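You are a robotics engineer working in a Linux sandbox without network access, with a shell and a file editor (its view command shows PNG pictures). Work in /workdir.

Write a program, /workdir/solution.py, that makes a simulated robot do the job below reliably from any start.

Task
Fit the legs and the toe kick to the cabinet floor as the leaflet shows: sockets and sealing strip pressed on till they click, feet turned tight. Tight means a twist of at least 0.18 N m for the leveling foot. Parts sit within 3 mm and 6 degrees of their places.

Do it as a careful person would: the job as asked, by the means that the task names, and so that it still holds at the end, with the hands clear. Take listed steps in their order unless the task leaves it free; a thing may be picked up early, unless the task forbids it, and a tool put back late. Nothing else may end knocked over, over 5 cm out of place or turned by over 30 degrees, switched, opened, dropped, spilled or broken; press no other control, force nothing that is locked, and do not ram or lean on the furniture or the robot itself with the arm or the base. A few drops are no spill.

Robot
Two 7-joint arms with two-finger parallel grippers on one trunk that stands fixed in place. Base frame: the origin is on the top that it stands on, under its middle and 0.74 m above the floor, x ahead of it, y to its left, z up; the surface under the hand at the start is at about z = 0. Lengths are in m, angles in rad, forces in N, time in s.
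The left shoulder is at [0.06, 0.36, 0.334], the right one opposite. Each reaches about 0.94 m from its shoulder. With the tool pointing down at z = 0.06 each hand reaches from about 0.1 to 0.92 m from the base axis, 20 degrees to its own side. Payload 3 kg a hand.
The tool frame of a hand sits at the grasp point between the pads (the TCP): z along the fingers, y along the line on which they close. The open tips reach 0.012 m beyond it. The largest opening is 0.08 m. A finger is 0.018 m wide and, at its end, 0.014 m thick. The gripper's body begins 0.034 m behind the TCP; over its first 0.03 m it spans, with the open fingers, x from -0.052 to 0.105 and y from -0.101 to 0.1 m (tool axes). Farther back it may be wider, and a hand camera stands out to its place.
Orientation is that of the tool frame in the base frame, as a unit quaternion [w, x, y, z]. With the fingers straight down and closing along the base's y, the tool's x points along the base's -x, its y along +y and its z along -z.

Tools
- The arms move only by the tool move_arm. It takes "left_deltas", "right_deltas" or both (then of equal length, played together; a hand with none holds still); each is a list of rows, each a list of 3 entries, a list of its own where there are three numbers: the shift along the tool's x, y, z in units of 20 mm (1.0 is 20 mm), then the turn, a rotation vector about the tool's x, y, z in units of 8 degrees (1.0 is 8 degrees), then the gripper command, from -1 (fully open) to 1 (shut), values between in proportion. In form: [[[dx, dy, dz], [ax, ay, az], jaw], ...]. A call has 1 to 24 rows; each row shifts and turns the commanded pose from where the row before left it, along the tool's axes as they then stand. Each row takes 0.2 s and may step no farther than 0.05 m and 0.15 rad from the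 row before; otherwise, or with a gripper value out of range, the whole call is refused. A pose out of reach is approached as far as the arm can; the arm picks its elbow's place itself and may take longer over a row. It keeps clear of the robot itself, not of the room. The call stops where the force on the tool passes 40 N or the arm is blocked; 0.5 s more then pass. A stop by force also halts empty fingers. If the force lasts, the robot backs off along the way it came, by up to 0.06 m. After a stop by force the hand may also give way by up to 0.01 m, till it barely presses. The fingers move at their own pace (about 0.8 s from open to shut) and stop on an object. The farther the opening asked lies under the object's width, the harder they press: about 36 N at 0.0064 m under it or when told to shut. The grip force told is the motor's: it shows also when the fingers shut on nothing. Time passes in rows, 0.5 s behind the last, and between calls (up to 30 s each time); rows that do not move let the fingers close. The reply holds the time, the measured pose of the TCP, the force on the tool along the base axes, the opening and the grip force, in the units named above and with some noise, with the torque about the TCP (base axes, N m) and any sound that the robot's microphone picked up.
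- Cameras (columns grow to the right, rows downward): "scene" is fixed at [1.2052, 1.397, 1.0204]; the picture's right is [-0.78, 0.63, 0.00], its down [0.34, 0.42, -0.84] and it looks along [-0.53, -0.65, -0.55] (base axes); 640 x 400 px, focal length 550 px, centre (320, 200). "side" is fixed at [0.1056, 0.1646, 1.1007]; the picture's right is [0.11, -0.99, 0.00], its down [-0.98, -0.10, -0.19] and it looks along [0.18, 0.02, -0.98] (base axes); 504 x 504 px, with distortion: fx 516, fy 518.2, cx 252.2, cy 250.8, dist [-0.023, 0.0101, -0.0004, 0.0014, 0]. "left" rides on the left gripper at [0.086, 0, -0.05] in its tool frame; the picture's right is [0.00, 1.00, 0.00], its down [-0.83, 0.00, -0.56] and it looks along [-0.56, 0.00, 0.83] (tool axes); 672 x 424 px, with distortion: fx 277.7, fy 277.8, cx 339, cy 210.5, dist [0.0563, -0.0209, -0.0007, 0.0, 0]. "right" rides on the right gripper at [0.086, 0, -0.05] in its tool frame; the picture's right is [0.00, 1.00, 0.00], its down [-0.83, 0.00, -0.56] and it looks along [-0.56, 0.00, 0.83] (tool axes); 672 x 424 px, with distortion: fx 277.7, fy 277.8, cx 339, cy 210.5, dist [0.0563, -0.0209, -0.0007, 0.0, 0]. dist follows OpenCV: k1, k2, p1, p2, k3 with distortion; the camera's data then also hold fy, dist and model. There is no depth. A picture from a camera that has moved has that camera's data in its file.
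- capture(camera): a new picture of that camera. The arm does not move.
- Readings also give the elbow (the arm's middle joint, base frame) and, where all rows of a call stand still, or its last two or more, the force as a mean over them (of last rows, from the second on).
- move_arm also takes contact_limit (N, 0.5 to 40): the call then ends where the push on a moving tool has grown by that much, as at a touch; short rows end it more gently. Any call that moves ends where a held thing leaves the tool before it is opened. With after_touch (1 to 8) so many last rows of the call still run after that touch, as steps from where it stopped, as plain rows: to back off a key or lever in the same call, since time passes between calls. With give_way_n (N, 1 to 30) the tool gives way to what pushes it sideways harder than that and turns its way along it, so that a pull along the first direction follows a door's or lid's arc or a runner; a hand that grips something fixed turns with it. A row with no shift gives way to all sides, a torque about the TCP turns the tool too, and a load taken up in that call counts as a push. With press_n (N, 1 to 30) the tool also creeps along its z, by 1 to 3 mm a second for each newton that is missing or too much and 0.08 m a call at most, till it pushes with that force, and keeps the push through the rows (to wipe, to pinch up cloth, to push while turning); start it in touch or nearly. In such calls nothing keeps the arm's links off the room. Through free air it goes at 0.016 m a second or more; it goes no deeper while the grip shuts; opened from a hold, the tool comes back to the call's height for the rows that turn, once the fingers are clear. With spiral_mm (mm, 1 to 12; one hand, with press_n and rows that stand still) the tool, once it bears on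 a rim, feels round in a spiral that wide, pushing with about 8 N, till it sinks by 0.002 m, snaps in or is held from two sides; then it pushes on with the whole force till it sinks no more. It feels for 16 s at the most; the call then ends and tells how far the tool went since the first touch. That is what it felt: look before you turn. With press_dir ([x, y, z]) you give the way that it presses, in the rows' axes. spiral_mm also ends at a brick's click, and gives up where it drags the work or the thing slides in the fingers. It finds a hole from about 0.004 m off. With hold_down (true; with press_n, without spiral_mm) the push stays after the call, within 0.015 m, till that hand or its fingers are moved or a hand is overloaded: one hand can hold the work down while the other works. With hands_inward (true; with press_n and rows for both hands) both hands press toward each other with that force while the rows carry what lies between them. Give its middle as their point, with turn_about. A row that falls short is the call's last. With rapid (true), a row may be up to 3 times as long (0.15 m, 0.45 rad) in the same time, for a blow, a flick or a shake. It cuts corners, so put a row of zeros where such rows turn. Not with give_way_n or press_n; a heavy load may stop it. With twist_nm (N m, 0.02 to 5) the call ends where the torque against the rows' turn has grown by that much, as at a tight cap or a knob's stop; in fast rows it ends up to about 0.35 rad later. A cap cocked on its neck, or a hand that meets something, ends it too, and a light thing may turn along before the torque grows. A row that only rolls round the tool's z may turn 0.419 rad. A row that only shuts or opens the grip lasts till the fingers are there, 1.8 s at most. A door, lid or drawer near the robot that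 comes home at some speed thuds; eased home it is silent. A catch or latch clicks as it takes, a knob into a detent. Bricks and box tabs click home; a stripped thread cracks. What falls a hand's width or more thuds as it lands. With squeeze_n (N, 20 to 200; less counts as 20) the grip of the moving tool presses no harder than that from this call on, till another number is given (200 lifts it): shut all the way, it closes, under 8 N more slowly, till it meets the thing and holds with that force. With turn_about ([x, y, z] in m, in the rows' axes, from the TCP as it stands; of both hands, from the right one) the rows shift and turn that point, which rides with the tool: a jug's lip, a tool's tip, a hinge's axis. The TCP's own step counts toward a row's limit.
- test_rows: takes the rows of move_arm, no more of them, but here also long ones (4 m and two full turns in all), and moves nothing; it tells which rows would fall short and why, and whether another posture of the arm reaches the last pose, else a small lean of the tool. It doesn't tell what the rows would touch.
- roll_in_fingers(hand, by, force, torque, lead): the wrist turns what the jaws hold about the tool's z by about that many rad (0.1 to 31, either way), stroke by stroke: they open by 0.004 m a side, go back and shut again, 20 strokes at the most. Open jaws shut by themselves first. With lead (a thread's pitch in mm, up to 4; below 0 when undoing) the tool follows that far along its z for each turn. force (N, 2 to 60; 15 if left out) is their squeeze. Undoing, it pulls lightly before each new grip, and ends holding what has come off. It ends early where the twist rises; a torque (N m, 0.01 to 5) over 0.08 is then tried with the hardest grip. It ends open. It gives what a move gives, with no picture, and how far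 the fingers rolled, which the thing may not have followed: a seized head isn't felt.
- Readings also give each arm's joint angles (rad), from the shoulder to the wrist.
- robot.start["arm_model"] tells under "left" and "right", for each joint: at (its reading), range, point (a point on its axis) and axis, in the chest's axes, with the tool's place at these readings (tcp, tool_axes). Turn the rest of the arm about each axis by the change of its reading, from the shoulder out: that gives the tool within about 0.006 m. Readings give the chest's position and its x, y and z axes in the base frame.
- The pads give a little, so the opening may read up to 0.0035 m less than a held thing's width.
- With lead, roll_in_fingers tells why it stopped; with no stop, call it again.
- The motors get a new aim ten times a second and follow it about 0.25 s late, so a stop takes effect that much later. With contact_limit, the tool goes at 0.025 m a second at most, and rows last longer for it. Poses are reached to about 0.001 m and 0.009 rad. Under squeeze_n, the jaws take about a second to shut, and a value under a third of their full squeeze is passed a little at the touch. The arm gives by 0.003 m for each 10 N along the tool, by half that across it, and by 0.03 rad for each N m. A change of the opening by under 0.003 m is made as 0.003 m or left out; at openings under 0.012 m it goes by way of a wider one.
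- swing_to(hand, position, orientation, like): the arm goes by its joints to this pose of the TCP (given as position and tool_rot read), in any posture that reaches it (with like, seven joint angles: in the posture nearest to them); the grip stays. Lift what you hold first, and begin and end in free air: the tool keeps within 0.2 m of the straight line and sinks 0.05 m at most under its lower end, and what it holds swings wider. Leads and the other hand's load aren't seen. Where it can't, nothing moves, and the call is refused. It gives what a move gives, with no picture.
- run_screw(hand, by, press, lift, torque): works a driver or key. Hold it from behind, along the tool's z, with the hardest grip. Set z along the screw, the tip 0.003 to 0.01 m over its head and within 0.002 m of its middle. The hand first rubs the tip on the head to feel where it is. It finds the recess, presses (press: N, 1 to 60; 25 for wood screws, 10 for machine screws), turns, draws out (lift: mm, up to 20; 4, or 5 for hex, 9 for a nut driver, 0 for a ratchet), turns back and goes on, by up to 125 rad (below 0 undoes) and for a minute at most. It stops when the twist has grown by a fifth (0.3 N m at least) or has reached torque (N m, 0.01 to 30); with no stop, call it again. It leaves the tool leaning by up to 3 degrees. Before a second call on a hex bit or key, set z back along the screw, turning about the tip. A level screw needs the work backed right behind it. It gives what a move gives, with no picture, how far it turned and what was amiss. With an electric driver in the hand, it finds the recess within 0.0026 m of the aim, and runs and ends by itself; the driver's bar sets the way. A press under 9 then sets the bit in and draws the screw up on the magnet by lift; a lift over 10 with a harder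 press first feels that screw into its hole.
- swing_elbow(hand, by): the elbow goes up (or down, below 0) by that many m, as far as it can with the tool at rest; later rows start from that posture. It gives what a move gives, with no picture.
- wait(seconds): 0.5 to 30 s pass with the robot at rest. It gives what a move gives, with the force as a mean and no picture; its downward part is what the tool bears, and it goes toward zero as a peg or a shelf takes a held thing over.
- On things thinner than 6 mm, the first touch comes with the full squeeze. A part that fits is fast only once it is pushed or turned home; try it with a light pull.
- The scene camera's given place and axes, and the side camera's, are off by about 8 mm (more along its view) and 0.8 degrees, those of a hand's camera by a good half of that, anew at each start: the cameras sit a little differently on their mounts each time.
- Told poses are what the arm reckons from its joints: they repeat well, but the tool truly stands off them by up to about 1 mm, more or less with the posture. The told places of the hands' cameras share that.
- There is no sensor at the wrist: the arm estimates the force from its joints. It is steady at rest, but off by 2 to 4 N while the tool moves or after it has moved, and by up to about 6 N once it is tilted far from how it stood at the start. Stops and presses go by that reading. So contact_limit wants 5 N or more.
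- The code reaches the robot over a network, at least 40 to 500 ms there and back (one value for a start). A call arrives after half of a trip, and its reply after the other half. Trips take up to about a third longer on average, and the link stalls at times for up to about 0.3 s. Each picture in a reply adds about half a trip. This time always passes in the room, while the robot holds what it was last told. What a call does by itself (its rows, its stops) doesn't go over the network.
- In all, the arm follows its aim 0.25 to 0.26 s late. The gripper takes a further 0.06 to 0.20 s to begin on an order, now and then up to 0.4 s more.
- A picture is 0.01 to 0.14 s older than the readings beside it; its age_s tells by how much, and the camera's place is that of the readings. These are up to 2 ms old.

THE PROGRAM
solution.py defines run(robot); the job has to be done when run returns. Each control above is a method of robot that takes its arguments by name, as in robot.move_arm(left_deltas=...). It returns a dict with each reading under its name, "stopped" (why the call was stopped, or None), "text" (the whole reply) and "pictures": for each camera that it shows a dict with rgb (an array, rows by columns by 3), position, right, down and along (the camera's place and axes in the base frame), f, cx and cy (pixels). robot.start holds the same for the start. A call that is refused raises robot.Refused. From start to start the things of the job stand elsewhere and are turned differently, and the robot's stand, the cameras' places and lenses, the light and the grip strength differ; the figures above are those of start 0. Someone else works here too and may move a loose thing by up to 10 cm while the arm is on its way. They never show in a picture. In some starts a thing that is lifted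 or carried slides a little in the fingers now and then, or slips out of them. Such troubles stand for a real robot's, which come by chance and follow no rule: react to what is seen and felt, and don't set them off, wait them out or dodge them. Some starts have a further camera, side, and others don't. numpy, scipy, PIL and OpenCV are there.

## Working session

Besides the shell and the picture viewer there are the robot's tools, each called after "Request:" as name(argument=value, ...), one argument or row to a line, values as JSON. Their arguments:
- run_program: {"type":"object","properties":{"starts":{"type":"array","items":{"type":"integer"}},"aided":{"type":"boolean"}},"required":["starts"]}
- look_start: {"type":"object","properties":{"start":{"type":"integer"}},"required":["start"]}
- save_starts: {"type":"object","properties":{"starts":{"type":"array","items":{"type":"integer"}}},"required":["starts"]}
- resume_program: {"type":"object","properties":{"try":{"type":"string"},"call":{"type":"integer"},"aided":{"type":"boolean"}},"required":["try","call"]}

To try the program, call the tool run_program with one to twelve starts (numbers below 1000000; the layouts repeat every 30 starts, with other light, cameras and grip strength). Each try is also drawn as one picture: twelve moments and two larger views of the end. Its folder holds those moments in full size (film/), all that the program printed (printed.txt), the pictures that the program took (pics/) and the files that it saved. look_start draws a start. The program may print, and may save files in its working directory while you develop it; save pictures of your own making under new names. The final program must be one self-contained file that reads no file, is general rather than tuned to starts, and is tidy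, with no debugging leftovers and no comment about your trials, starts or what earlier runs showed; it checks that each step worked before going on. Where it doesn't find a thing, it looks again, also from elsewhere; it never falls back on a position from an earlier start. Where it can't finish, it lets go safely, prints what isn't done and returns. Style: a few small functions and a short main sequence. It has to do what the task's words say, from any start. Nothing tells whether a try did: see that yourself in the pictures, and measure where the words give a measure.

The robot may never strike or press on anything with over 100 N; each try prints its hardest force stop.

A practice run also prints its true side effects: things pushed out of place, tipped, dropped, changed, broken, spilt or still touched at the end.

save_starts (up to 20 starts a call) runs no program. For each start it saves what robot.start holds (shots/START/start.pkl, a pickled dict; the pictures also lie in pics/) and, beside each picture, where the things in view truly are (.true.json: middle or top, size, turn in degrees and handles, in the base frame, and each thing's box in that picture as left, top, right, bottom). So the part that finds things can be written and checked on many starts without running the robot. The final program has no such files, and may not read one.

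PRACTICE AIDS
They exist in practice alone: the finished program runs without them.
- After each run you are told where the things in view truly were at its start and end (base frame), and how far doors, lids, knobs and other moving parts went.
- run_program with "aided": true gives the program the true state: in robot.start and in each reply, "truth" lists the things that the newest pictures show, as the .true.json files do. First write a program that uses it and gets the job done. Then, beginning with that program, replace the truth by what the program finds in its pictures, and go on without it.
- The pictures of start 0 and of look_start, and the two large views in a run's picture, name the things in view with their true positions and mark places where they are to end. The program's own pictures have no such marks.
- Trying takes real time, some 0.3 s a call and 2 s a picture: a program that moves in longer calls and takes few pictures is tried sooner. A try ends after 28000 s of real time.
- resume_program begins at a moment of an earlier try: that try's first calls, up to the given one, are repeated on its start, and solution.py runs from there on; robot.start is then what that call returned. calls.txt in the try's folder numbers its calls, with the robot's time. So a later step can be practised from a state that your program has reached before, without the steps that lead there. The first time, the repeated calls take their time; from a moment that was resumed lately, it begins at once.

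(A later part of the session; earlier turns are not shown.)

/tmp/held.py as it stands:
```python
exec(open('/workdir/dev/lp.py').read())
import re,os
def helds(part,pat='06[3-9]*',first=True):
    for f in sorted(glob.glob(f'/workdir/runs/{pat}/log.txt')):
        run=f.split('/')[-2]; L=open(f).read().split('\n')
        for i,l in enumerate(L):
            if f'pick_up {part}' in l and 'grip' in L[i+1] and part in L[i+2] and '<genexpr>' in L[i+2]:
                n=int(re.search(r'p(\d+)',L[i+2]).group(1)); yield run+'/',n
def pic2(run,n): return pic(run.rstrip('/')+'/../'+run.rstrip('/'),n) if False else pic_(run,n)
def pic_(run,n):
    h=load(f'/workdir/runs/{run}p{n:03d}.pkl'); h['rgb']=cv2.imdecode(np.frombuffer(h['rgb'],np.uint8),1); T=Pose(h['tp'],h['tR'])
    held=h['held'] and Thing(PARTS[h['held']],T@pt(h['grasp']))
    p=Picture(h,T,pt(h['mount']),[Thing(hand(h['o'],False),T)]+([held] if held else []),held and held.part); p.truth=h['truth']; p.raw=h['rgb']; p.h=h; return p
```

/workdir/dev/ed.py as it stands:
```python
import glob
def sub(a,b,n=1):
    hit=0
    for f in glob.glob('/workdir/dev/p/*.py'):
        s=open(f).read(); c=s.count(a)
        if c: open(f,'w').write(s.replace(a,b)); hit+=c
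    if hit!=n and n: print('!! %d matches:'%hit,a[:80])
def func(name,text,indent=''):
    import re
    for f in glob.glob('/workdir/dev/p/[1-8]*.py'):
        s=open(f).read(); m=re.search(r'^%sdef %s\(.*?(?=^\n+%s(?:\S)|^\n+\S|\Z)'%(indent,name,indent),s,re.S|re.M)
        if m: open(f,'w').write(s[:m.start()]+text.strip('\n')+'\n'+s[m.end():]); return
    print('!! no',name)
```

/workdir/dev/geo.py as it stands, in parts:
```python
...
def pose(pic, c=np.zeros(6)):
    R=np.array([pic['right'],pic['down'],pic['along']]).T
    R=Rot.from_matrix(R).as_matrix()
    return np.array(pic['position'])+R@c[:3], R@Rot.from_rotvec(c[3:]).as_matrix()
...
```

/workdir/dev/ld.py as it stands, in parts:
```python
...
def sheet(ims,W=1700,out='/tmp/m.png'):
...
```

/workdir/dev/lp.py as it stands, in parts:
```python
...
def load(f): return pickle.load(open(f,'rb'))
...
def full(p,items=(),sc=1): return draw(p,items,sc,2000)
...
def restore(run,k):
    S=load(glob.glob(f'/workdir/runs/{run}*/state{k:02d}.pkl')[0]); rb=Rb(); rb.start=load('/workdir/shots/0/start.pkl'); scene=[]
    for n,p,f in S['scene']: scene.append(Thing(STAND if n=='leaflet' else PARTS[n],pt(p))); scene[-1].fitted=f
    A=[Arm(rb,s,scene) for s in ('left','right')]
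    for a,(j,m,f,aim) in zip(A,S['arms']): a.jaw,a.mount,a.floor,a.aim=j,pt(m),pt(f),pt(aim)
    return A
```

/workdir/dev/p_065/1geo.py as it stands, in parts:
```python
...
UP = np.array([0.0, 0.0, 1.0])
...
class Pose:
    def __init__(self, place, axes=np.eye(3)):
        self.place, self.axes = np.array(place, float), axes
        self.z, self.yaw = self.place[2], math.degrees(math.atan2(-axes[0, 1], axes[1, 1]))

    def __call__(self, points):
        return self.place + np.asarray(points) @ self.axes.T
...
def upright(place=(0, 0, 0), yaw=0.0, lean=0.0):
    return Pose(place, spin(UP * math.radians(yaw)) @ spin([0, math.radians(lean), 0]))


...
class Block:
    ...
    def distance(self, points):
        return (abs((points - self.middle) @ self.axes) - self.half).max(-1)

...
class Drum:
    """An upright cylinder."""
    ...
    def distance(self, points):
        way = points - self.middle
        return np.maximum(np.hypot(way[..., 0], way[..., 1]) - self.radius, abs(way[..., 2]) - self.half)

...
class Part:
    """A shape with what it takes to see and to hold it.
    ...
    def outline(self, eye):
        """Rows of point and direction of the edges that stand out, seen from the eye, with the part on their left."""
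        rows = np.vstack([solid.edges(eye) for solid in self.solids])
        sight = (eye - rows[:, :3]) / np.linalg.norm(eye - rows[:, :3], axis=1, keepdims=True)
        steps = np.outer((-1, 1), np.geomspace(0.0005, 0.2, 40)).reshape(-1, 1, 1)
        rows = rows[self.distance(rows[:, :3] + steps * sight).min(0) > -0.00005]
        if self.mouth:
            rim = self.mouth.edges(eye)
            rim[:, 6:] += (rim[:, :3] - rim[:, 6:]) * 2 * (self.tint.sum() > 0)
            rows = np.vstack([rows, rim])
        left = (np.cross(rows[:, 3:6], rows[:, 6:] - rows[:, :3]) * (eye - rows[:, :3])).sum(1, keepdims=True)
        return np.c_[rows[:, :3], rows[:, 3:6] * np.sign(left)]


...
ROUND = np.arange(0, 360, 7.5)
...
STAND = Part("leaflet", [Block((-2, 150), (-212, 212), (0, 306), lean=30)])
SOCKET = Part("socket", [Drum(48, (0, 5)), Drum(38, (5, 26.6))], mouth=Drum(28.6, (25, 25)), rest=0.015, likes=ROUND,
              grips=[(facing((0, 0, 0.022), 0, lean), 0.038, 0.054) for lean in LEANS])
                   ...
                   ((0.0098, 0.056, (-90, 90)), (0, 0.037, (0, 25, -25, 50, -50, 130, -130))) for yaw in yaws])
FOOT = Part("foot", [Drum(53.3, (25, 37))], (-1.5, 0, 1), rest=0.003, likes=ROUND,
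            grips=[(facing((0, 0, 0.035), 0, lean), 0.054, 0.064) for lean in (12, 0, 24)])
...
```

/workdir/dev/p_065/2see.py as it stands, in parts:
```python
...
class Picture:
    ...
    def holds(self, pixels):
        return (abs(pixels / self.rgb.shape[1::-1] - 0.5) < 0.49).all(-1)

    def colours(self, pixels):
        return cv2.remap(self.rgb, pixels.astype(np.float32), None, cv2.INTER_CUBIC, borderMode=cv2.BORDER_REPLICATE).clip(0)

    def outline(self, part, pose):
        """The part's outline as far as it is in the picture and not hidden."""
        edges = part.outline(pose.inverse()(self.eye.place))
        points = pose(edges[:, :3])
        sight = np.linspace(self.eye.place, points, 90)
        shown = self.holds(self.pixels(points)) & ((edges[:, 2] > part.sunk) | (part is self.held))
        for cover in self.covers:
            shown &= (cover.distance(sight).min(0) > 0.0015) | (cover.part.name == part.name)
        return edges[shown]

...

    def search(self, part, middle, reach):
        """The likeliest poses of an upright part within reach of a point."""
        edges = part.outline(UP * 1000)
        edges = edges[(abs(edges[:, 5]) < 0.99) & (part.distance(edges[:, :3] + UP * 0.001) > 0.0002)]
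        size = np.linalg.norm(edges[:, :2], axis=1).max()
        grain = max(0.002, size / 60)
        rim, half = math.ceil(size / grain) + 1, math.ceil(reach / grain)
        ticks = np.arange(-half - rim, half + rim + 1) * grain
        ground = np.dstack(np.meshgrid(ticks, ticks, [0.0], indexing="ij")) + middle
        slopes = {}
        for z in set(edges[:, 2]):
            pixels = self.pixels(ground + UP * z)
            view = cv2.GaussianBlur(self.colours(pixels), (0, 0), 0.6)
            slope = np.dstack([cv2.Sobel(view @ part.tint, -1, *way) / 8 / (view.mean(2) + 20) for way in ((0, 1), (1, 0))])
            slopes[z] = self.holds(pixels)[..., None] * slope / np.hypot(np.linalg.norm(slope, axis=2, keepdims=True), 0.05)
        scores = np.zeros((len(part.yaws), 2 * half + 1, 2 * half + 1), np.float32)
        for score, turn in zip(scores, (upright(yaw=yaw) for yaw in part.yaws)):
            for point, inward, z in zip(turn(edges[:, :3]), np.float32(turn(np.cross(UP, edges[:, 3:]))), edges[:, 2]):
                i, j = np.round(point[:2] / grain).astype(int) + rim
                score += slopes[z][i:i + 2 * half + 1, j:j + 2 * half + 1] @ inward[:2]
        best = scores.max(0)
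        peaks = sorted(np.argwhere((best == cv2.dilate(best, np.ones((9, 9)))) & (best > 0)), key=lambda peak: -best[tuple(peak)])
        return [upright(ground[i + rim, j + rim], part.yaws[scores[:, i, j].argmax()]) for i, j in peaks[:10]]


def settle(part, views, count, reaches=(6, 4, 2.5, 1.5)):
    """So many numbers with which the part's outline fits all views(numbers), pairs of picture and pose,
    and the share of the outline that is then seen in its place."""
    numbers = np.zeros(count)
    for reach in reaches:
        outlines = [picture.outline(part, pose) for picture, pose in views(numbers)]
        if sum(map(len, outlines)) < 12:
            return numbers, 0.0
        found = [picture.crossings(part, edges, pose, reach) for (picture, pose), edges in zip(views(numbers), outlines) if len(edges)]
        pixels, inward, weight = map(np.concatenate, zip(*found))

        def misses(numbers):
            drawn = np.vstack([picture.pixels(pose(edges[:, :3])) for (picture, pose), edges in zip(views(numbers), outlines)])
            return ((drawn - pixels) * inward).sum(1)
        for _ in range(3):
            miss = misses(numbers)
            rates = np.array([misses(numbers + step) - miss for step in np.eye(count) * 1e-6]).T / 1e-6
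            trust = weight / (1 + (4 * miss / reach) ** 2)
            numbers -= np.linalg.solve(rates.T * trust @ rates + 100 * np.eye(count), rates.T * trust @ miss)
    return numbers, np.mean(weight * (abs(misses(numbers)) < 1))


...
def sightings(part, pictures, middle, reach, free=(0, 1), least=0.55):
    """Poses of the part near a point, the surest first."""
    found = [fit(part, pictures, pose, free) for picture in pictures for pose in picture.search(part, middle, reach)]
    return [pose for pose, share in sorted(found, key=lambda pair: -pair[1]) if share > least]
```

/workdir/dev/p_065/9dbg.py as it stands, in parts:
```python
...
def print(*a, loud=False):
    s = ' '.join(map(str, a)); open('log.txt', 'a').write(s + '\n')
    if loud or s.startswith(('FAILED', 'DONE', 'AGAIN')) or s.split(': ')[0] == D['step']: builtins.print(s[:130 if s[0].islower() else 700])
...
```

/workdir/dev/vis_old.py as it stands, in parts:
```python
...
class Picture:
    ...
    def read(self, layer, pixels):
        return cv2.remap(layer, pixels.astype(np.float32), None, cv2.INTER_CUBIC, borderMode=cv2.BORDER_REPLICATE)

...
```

```bash
cd /workdir/dev; cat > /tmp/a.py <<'E'
import pickle,glob,numpy as np
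R={}
for s in (41,1,4,5,6,9,10,13,19):
    fs=sorted(glob.glob(f'/workdir/runs/066_start{s}/p*.pkl'))[-28:]; T={}
    for f in fs[::-1]:
        h=pickle.load(open(f,'rb'))
        if h['step'] not in ('gaze',) and s not in (1,19): continue
        if s in (1,19) and f not in fs[-4:]: continue
        for t in h['truth'] or []:
            if not any(t['name']==u['name'] and np.linalg.norm(np.subtract(t['centre'],u['centre']))<0.01 for u in T.values()): T[len(T)]=t
    for t in T.values():
        c=t['centre']
        if t['tilt']<3 and ((t['name']=='leg tube' and abs(c[1]-0.54)<.003) or (t['name']=='leg socket' and abs(c[1]-0.46)<.003) or (t['name']=='leveling foot' and abs(c[1]+0.06)<.003)): continue
        R.setdefault(t['name'],[]).append((s,c,t['yaw'],t['tilt'],t['foot_top_z']))
for k,v in R.items():
    print(k)
    for x in sorted(v,key=lambda x:x[3]): print('   ',*x)
E
python3 /tmp/a.py
```

```text
leg tube
    6 [0.391, 0.552, 0.04] -10.0 25 [-0.001, 0.081]
    13 [0.487, 0.276, 0.032] 47.0 81 [0.007, 0.058]
    41 [0.382, 0.512, 0.029] -2.0 89 [0.009, 0.049]
    13 [0.415, 0.549, 0.029] 108.0 89 [0.012, 0.046]
    41 [0.425, 0.219, 0.032] 45.0 90 [0.013, 0.051]
    1 [0.321, 0.662, 0.014] -12.0 90 [-0.006, 0.033]
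    1 [0.385, 0.157, 0.032] -77.0 90 [0.014, 0.05]
    4 [0.417, 0.203, 0.032] 44.0 90 [0.013, 0.051]
    5 [0.502, 0.266, 0.014] 0.0 90 [-0.001, 0.029]
    6 [0.451, 0.148, 0.032] -27.0 90 [0.015, 0.05]
    9 [0.436, 0.234, 0.032] 48.0 90 [0.014, 0.05]
    10 [0.538, 0.201, 0.014] -38.0 90 [-0.005, 0.033]
    10 [0.502, 0.317, 0.014] -180.0 90 [-0.006, 0.034]
    19 [0.523, 0.269, 0.014] -43.0 90 [-0.003, 0.03]
    10 [0.32, 0.608, 0.022] 1.0 103 [-0.003, 0.046]
    9 [0.415, 0.598, 0.023] -53.0 105 [-0.003, 0.049]
toe kick clip
    41 [0.516, 0.287, 0.012] -92.0 0 [0.0, 0.023]
    1 [0.269, 0.615, 0.012] -70.0 0 [0.0, 0.023]
    4 [0.464, 0.523, 0.027] -103.0 0 [0.015, 0.038]
    4 [0.485, 0.309, 0.03] -90.0 0 [0.018, 0.041]
    6 [0.312, 0.606, 0.012] -75.0 0 [0.0, 0.023]
    6 [0.524, 0.236, 0.012] -48.0 0 [0.0, 0.023]
    9 [0.36, 0.476, 0.027] -180.0 0 [0.015, 0.038]
    9 [0.461, 0.283, 0.03] -13.0 0 [0.018, 0.041]
    10 [0.457, 0.325, 0.03] -100.0 0 [0.018, 0.041]
    13 [0.559, 0.423, 0.012] 61.0 0 [0.0, 0.023]
    19 [0.125, 0.491, 0.012] -72.0 0 [0.0, 0.023]
    19 [0.373, 0.595, 0.012] -108.0 0 [0.0, 0.023]
    1 [0.494, 0.244, 0.028] -96.0 30 [0.003, 0.053]
    5 [0.559, 0.429, 0.019] 167.0 41 [-0.007, 0.044]
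    41 [0.332, 0.959, -0.724] -139.0 90 [-0.75, -0.698]
    10 [0.406, 0.494, 0.031] 144.0 90 [0.005, 0.057]
    13 [0.282, 1.265, -0.724] -83.0 90 [-0.75, -0.698]
    5 [0.381, 0.419, 0.026] -129.0 93 [-0.008, 0.06]
toe kick
    1 [0.38, -0.146, 0.046] -180.0 0 [0.0, 0.092]
    5 [0.418, -0.065, 0.066] -161.0 0 [0.02, 0.112]
    19 [0.38, -0.146, 0.046] -180.0 0 [0.0, 0.092]
    9 [0.352, -0.096, 0.028] -139.0 84 [0.003, 0.053]
    41 [0.386, -0.064, 0.041] -164.0 89 [0.027, 0.055]
    6 [0.356, -0.03, 0.046] -148.0 89 [0.028, 0.064]
    4 [0.463, -0.051, 0.036] -109.0 90 [-0.008, 0.08]
    13 [0.45, -0.111, 0.021] -137.0 90 [-0.004, 0.047]
    10 [0.459, -0.15, 0.025] -123.0 93 [0.0, 0.049]
vent grille
    1 [0.568, 0.604, 0.025] 26.0 0 [0.0, 0.051]
    9 [0.498, 0.276, 0.025] -90.0 0 [0.0, 0.051]
    19 [0.571, 0.601, 0.025] -7.0 0 [0.0, 0.051]
    41 [0.558, 0.236, 0.023] -98.0 67 [0.0, 0.046]
    5 [0.54, 0.311, 0.018] -90.0 81 [0.0, 0.035]
    4 [0.463, 0.248, 0.027] -53.0 90 [0.018, 0.035]
    6 [0.519, 0.24, 0.025] -58.0 92 [0.014, 0.036]
    13 [0.556, 0.223, 0.035] -97.0 117 [-0.005, 0.074]
    10 [0.534, 0.328, 0.019] -90.0 126 [-0.003, 0.041]
leg socket
    41 [0.446, 0.378, 0.02] -106.0 33 [-0.015, 0.054]
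    1 [0.424, 0.398, 0.02] -66.0 33 [-0.015, 0.054]
    4 [0.396, 0.373, 0.02] -100.0 33 [-0.015, 0.054]
    4 [0.516, 0.279, 0.02] -52.0 33 [-0.015, 0.054]
    5 [0.396, 0.373, 0.02] 73.0 33 [-0.014, 0.053]
    9 [0.45, 0.399, 0.023] 85.0 101 [-0.009, 0.054]
    41 [0.514, 0.166, 0.023] 127.0 102 [-0.01, 0.055]
    10 [0.546, 0.132, 0.023] -85.0 102 [-0.01, 0.057]
    1 [0.504, 0.168, 0.033] -166.0 111 [-0.004, 0.071]
    9 [0.504, 0.139, 0.03] -127.0 143 [-0.006, 0.066]
    19 [0.549, 0.234, 0.027] -13.0 146 [-0.006, 0.059]
    5 [0.525, 0.17, 0.02] 149.0 180 [0.0, 0.039]
    6 [0.425, 0.476, 0.035] 37.0 180 [0.015, 0.054]
    6 [0.507, 0.162, 0.02] -156.0 180 [0.0, 0.039]
    10 [0.409, 0.372, 0.02] 120.0 180 [0.0, 0.039]
    13 [0.426, 0.505, 0.035] 102.0 180 [0.015, 0.054]
    13 [0.547, 0.258, 0.02] -5.0 180 [0.0, 0.039]
leveling foot
    41 [0.425, 0.095, 0.037] -41.0 0 [0.018, 0.055]
    6 [0.255, -0.061, 0.022] 0.0 3 [0.002, 0.042]
    4 [0.486, 0.018, 0.018] -78.0 55 [-0.019, 0.055]
    10 [0.282, -0.008, 0.018] -178.0 55 [-0.023, 0.059]
    13 [0.409, 0.021, 0.018] 83.0 55 [-0.023, 0.059]
    9 [0.417, 0.079, 0.036] -64.0 57 [-0.004, 0.076]
    41 [0.517, 0.012, 0.019] 123.0 180 [0.0, 0.037]
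    4 [0.435, 0.016, 0.019] 81.0 180 [0.0, 0.037]
    5 [0.448, 0.176, 0.037] 36.0 180 [0.018, 0.055]
    5 [0.421, 0.015, 0.019] 2.0 180 [0.0, 0.037]
    6 [0.522, 0.033, 0.019] -161.0 180 [0.0, 0.037]
    6 [0.494, -0.056, 0.039] 78.0 180 [0.02, 0.057]
    9 [0.426, 0.014, 0.019] -135.0 180 [0.0, 0.037]
    10 [0.563, -0.1, 0.019] 108.0 180 [0.0, 0.037]
    13 [0.472, 0.012, 0.019] 175.0 180 [0.0, 0.037]
```

```bash
cd /workdir/dev; cat > /tmp/a.py <<'E'
exec(open('/tmp/held.py').read())
ims=[]
for s in (4,5,9):
    fs=sorted(glob.glob(f'/workdir/runs/066_start{s}/p*.pkl')); N=len(fs)
    for n in (N-21,N-3-4):
        ims.append(full(pic_(f'066_start{s}/',n),[],1.25))
sheet(ims)
E
python3 /tmp/a.py
```

```text
(no output)
```

View /tmp/m.png

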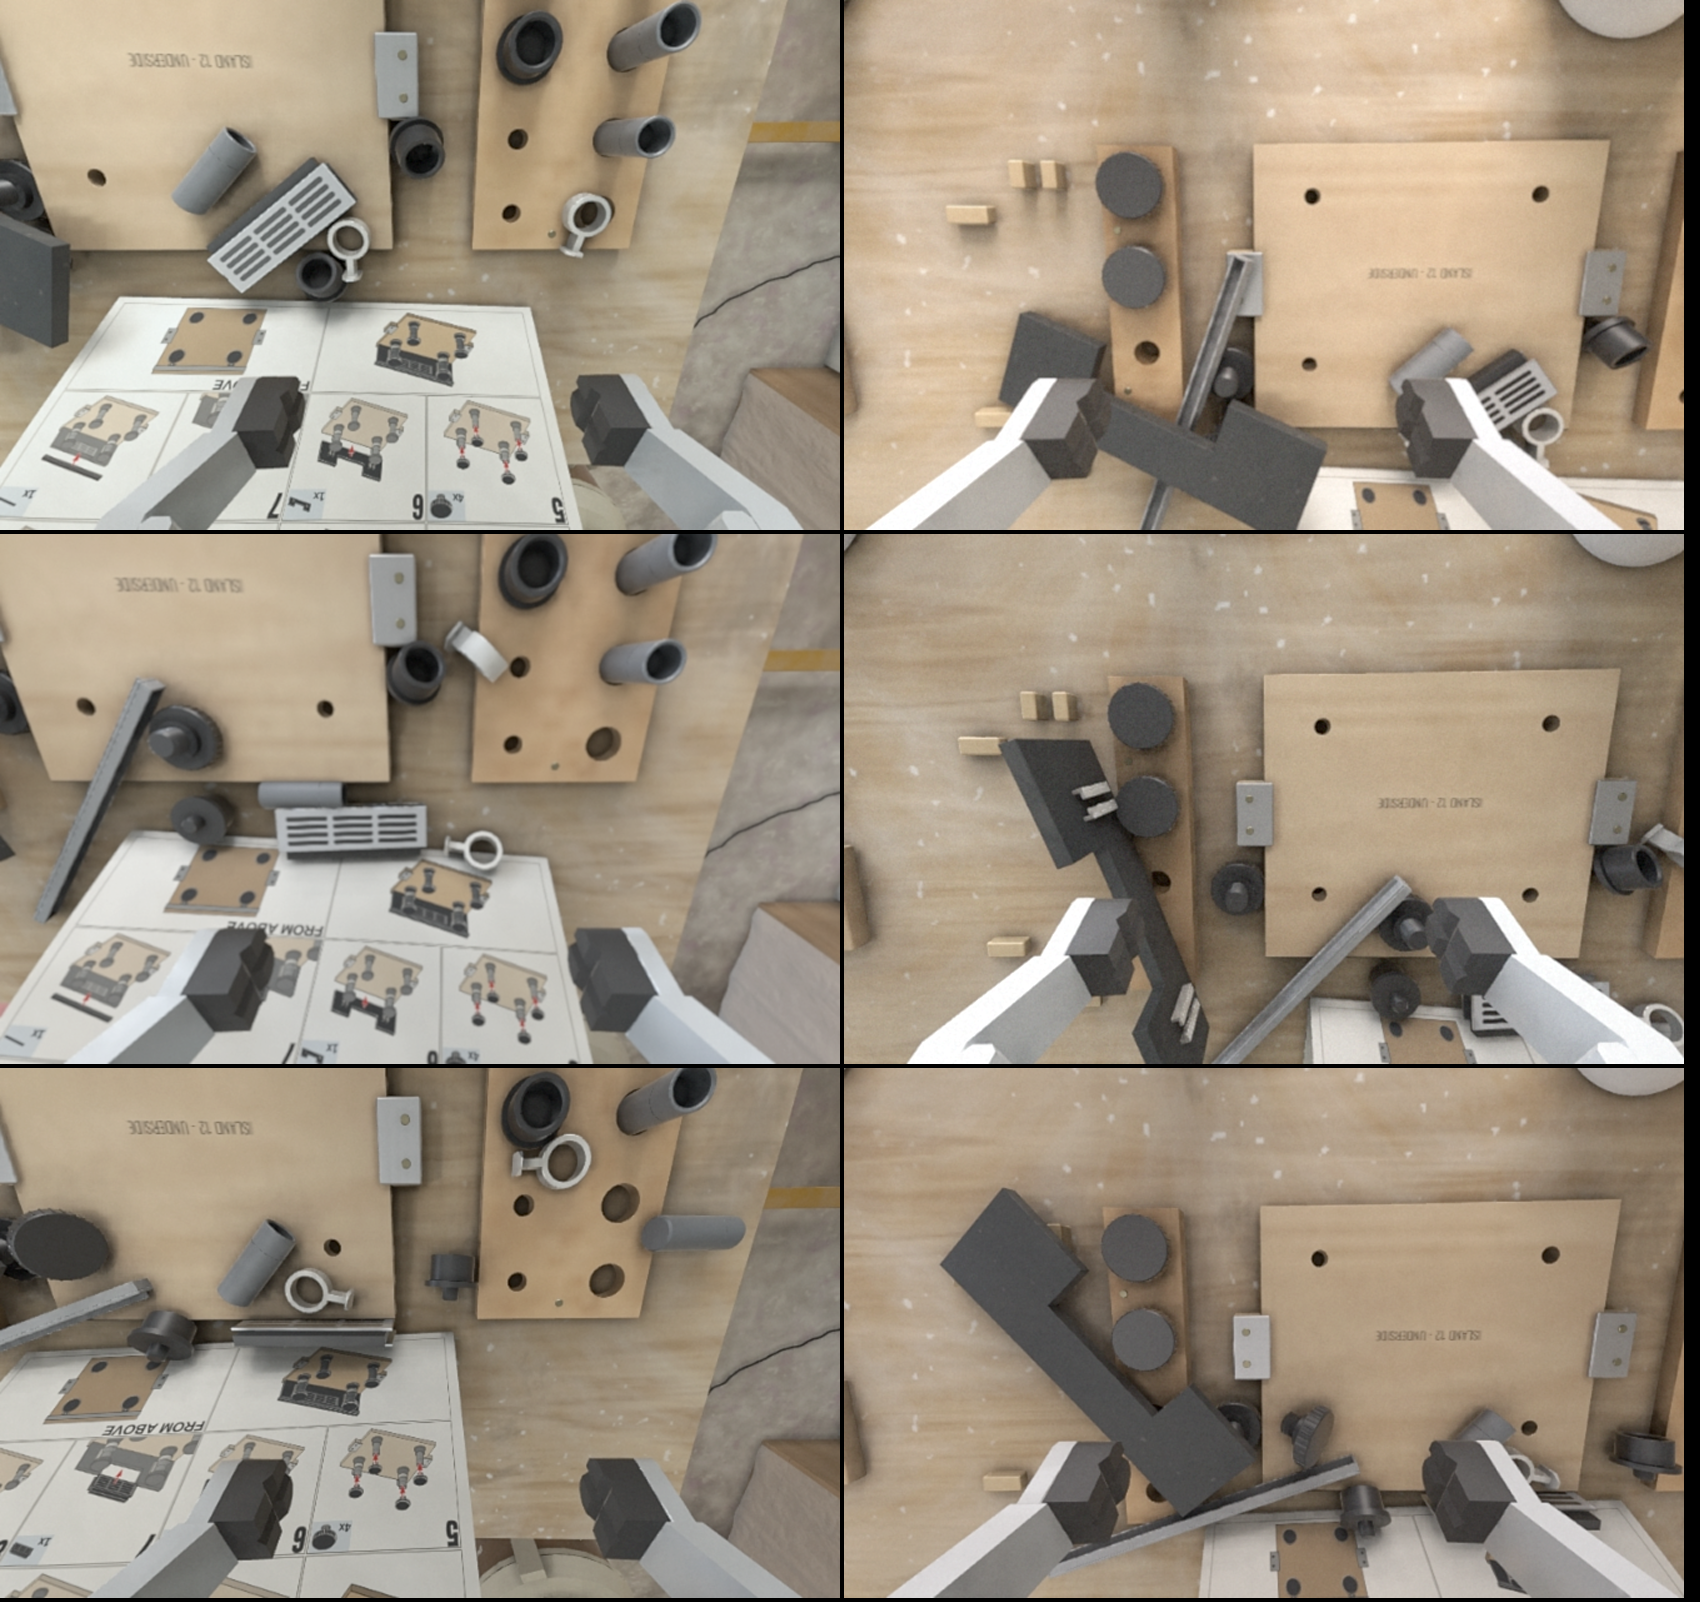

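```bash
cd /workdir/dev; python3 - <<'E'
from ed import *
sub('''SOCKET = Part("socket", [Drum(48, (0, 5)), Drum(38, (5, 26.6))], mouth=Drum(28.6, (25, 25)), rest=0.015, likes=ROUND,''',
    '''SOCKET = Part("socket", [Drum(48, (0, 5)), Drum(38, (5, 26.6)), Drum(14, (-12, 0))], mouth=Drum(28.6, (25, 25)), rest=0.015, sunk=-0.0001, likes=ROUND,''')
sub('''FOOT = Part("foot", [Drum(53.3, (25, 37))], (-1.5, 0, 1), rest=0.003, likes=ROUND,''',
    '''FOOT = Part("foot", [Drum(53.3, (25, 37)), Drum(20, (0, 25))], (-1.5, 0, 1), rest=0.003, sunk=0.0249, likes=ROUND,''')
sub('''        if self.mouth:
''','''        if self.mouth and eye[2] > self.mouth.middle[2]:
''')
sub('''((edges[:, 2] > part.sunk) | (part is self.held))''','''((edges[:, 2] > part.sunk) | (part is self.held or pose.tilt > 15))''')
sub('''math.degrees(math.atan2(-axes[0, 1], axes[1, 1]))
''','''math.degrees(math.atan2(-axes[0, 1], axes[1, 1]))
        self.tilt = math.degrees(math.atan2(math.hypot(*axes[:2, 2]), axes[2, 2]))
''')
s=open('p/2see.py').read()
a=s.index('    def search(self'); b=s.index('def settle(')
s=s[:a]+'''    def slopes(self, part, ground):
        """How the part's tint rises along x and y on a level grid of points."""
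        pixels = self.pixels(ground)
        view = cv2.GaussianBlur(self.colours(pixels), (0, 0), 0.6)
        slope = np.dstack([cv2.Sobel(view @ part.tint, -1, *way) / 8 / (view.mean(2) + 20) for way in ((0, 1), (1, 0))])
        return self.holds(pixels)[..., None] * slope / np.hypot(np.linalg.norm(slope, axis=2, keepdims=True), 0.05)


def search(part, pictures, middle, reach, lie, yaws):
    """The likeliest poses, within reach of a point, of a part that lies in a given way and is turned by one of the yaws."""
    up = lie.axes[2]
    edges = part.outline(up * 1000)
    edges = edges[(abs(edges[:, 3:] @ up) < 0.99) & (part.distance(edges[:, :3] + up * 0.001) > 0.0002)]
    points, inwards = lie(edges[:, :3]), np.cross(UP, edges[:, 3:] @ lie.axes.T)
    size = np.linalg.norm(points[:, :2], axis=1).max()
    grain, levels = max(0.002, size / 60), np.round(points[:, 2] / 0.004) * 0.004
    rim, half = math.ceil(size / grain) + 1, math.ceil(reach / grain)
    ticks = np.arange(-half - rim, half + rim + 1) * grain
    ground = np.dstack(np.meshgrid(ticks, ticks, [0.0], indexing="ij")) + middle
    slopes = {z: sum(picture.slopes(part, ground + UP * z) for picture in pictures) for z in set(levels)}
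    scores = np.zeros((len(yaws), 2 * half + 1, 2 * half + 1), np.float32)
    for score, turn in zip(scores, (upright(yaw=yaw) for yaw in yaws)):
        for point, inward, z in zip(turn(points), np.float32(turn(inwards)), levels):
            i, j = np.round(point[:2] / grain).astype(int) + rim
            score += slopes[z][i:i + 2 * half + 1, j:j + 2 * half + 1] @ inward[:2]
    best = scores.max(0)
    peaks = sorted(np.argwhere((best == cv2.dilate(best, np.ones((9, 9)))) & (best > 0)), key=lambda peak: -best[tuple(peak)])
    return [upright(ground[i + rim, j + rim], yaws[scores[:, i, j].argmax()]) @ lie for i, j in peaks[:10]]


'''+s[b:]
s=s.replace("for pose in picture.search(part, middle, reach)]","for pose in search(part, [picture], middle, reach, upright(), part.yaws)]")
open('p/2see.py','w').write(s)
E
cat > /tmp/fall.py <<'E'
exec(open('/tmp/held.py').read())
NAME={'socket':'leg socket','tube':'leg tube','clip':'toe kick clip','foot':'leveling foot','toe kick':'toe kick','grille':'vent grille','sealing strip':'sealing strip'}
def data(s,side):
    fs=sorted(glob.glob(f'/workdir/runs/066_start{s}/p*.pkl')); N=len(fs)
    L,R=restore(f'066_start{s}/',13)
    P=[pic_(f'066_start{s}/',n) for n in (range(N-27,N-11) if side=='left' else range(N-11,N+1))]
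    for p in P: p.covers+=[t for t in L.scene if t.part is STAND]
    T={}
    for p in P:
        for t in p.truth: T[t['name'],tuple(t['centre'])]=t
    return (L if side=='left' else R),P,list(T.values())
def centre(part,pose): return pose((part.points.min(0)+part.points.max(0))/2)
def match(part,pose,T):
    t=min((t for t in T if t['name']==NAME[part.name]),key=lambda t:np.linalg.norm(centre(part,pose)-t['centre']))
    return t,np.linalg.norm(centre(part,pose)-t['centre'])*1000
E
cat > /tmp/a.py <<'E'
exec(open('/tmp/fall.py').read())
arm,P,T=data(4,'left')
ims=[full(p,[],0.62) for p in P]; sheet(ims)
E
python3 /tmp/a.py
```

```text
Traceback (most recent call last):
  File "/tmp/a.py", line 2, in <module>
    arm,P,T=data(4,'left')
            ~~~~^^^^^^^^^^
  File "<string>", line 5, in data
  File "<string>", line 16, in restore
IndexError: list index out of range
```

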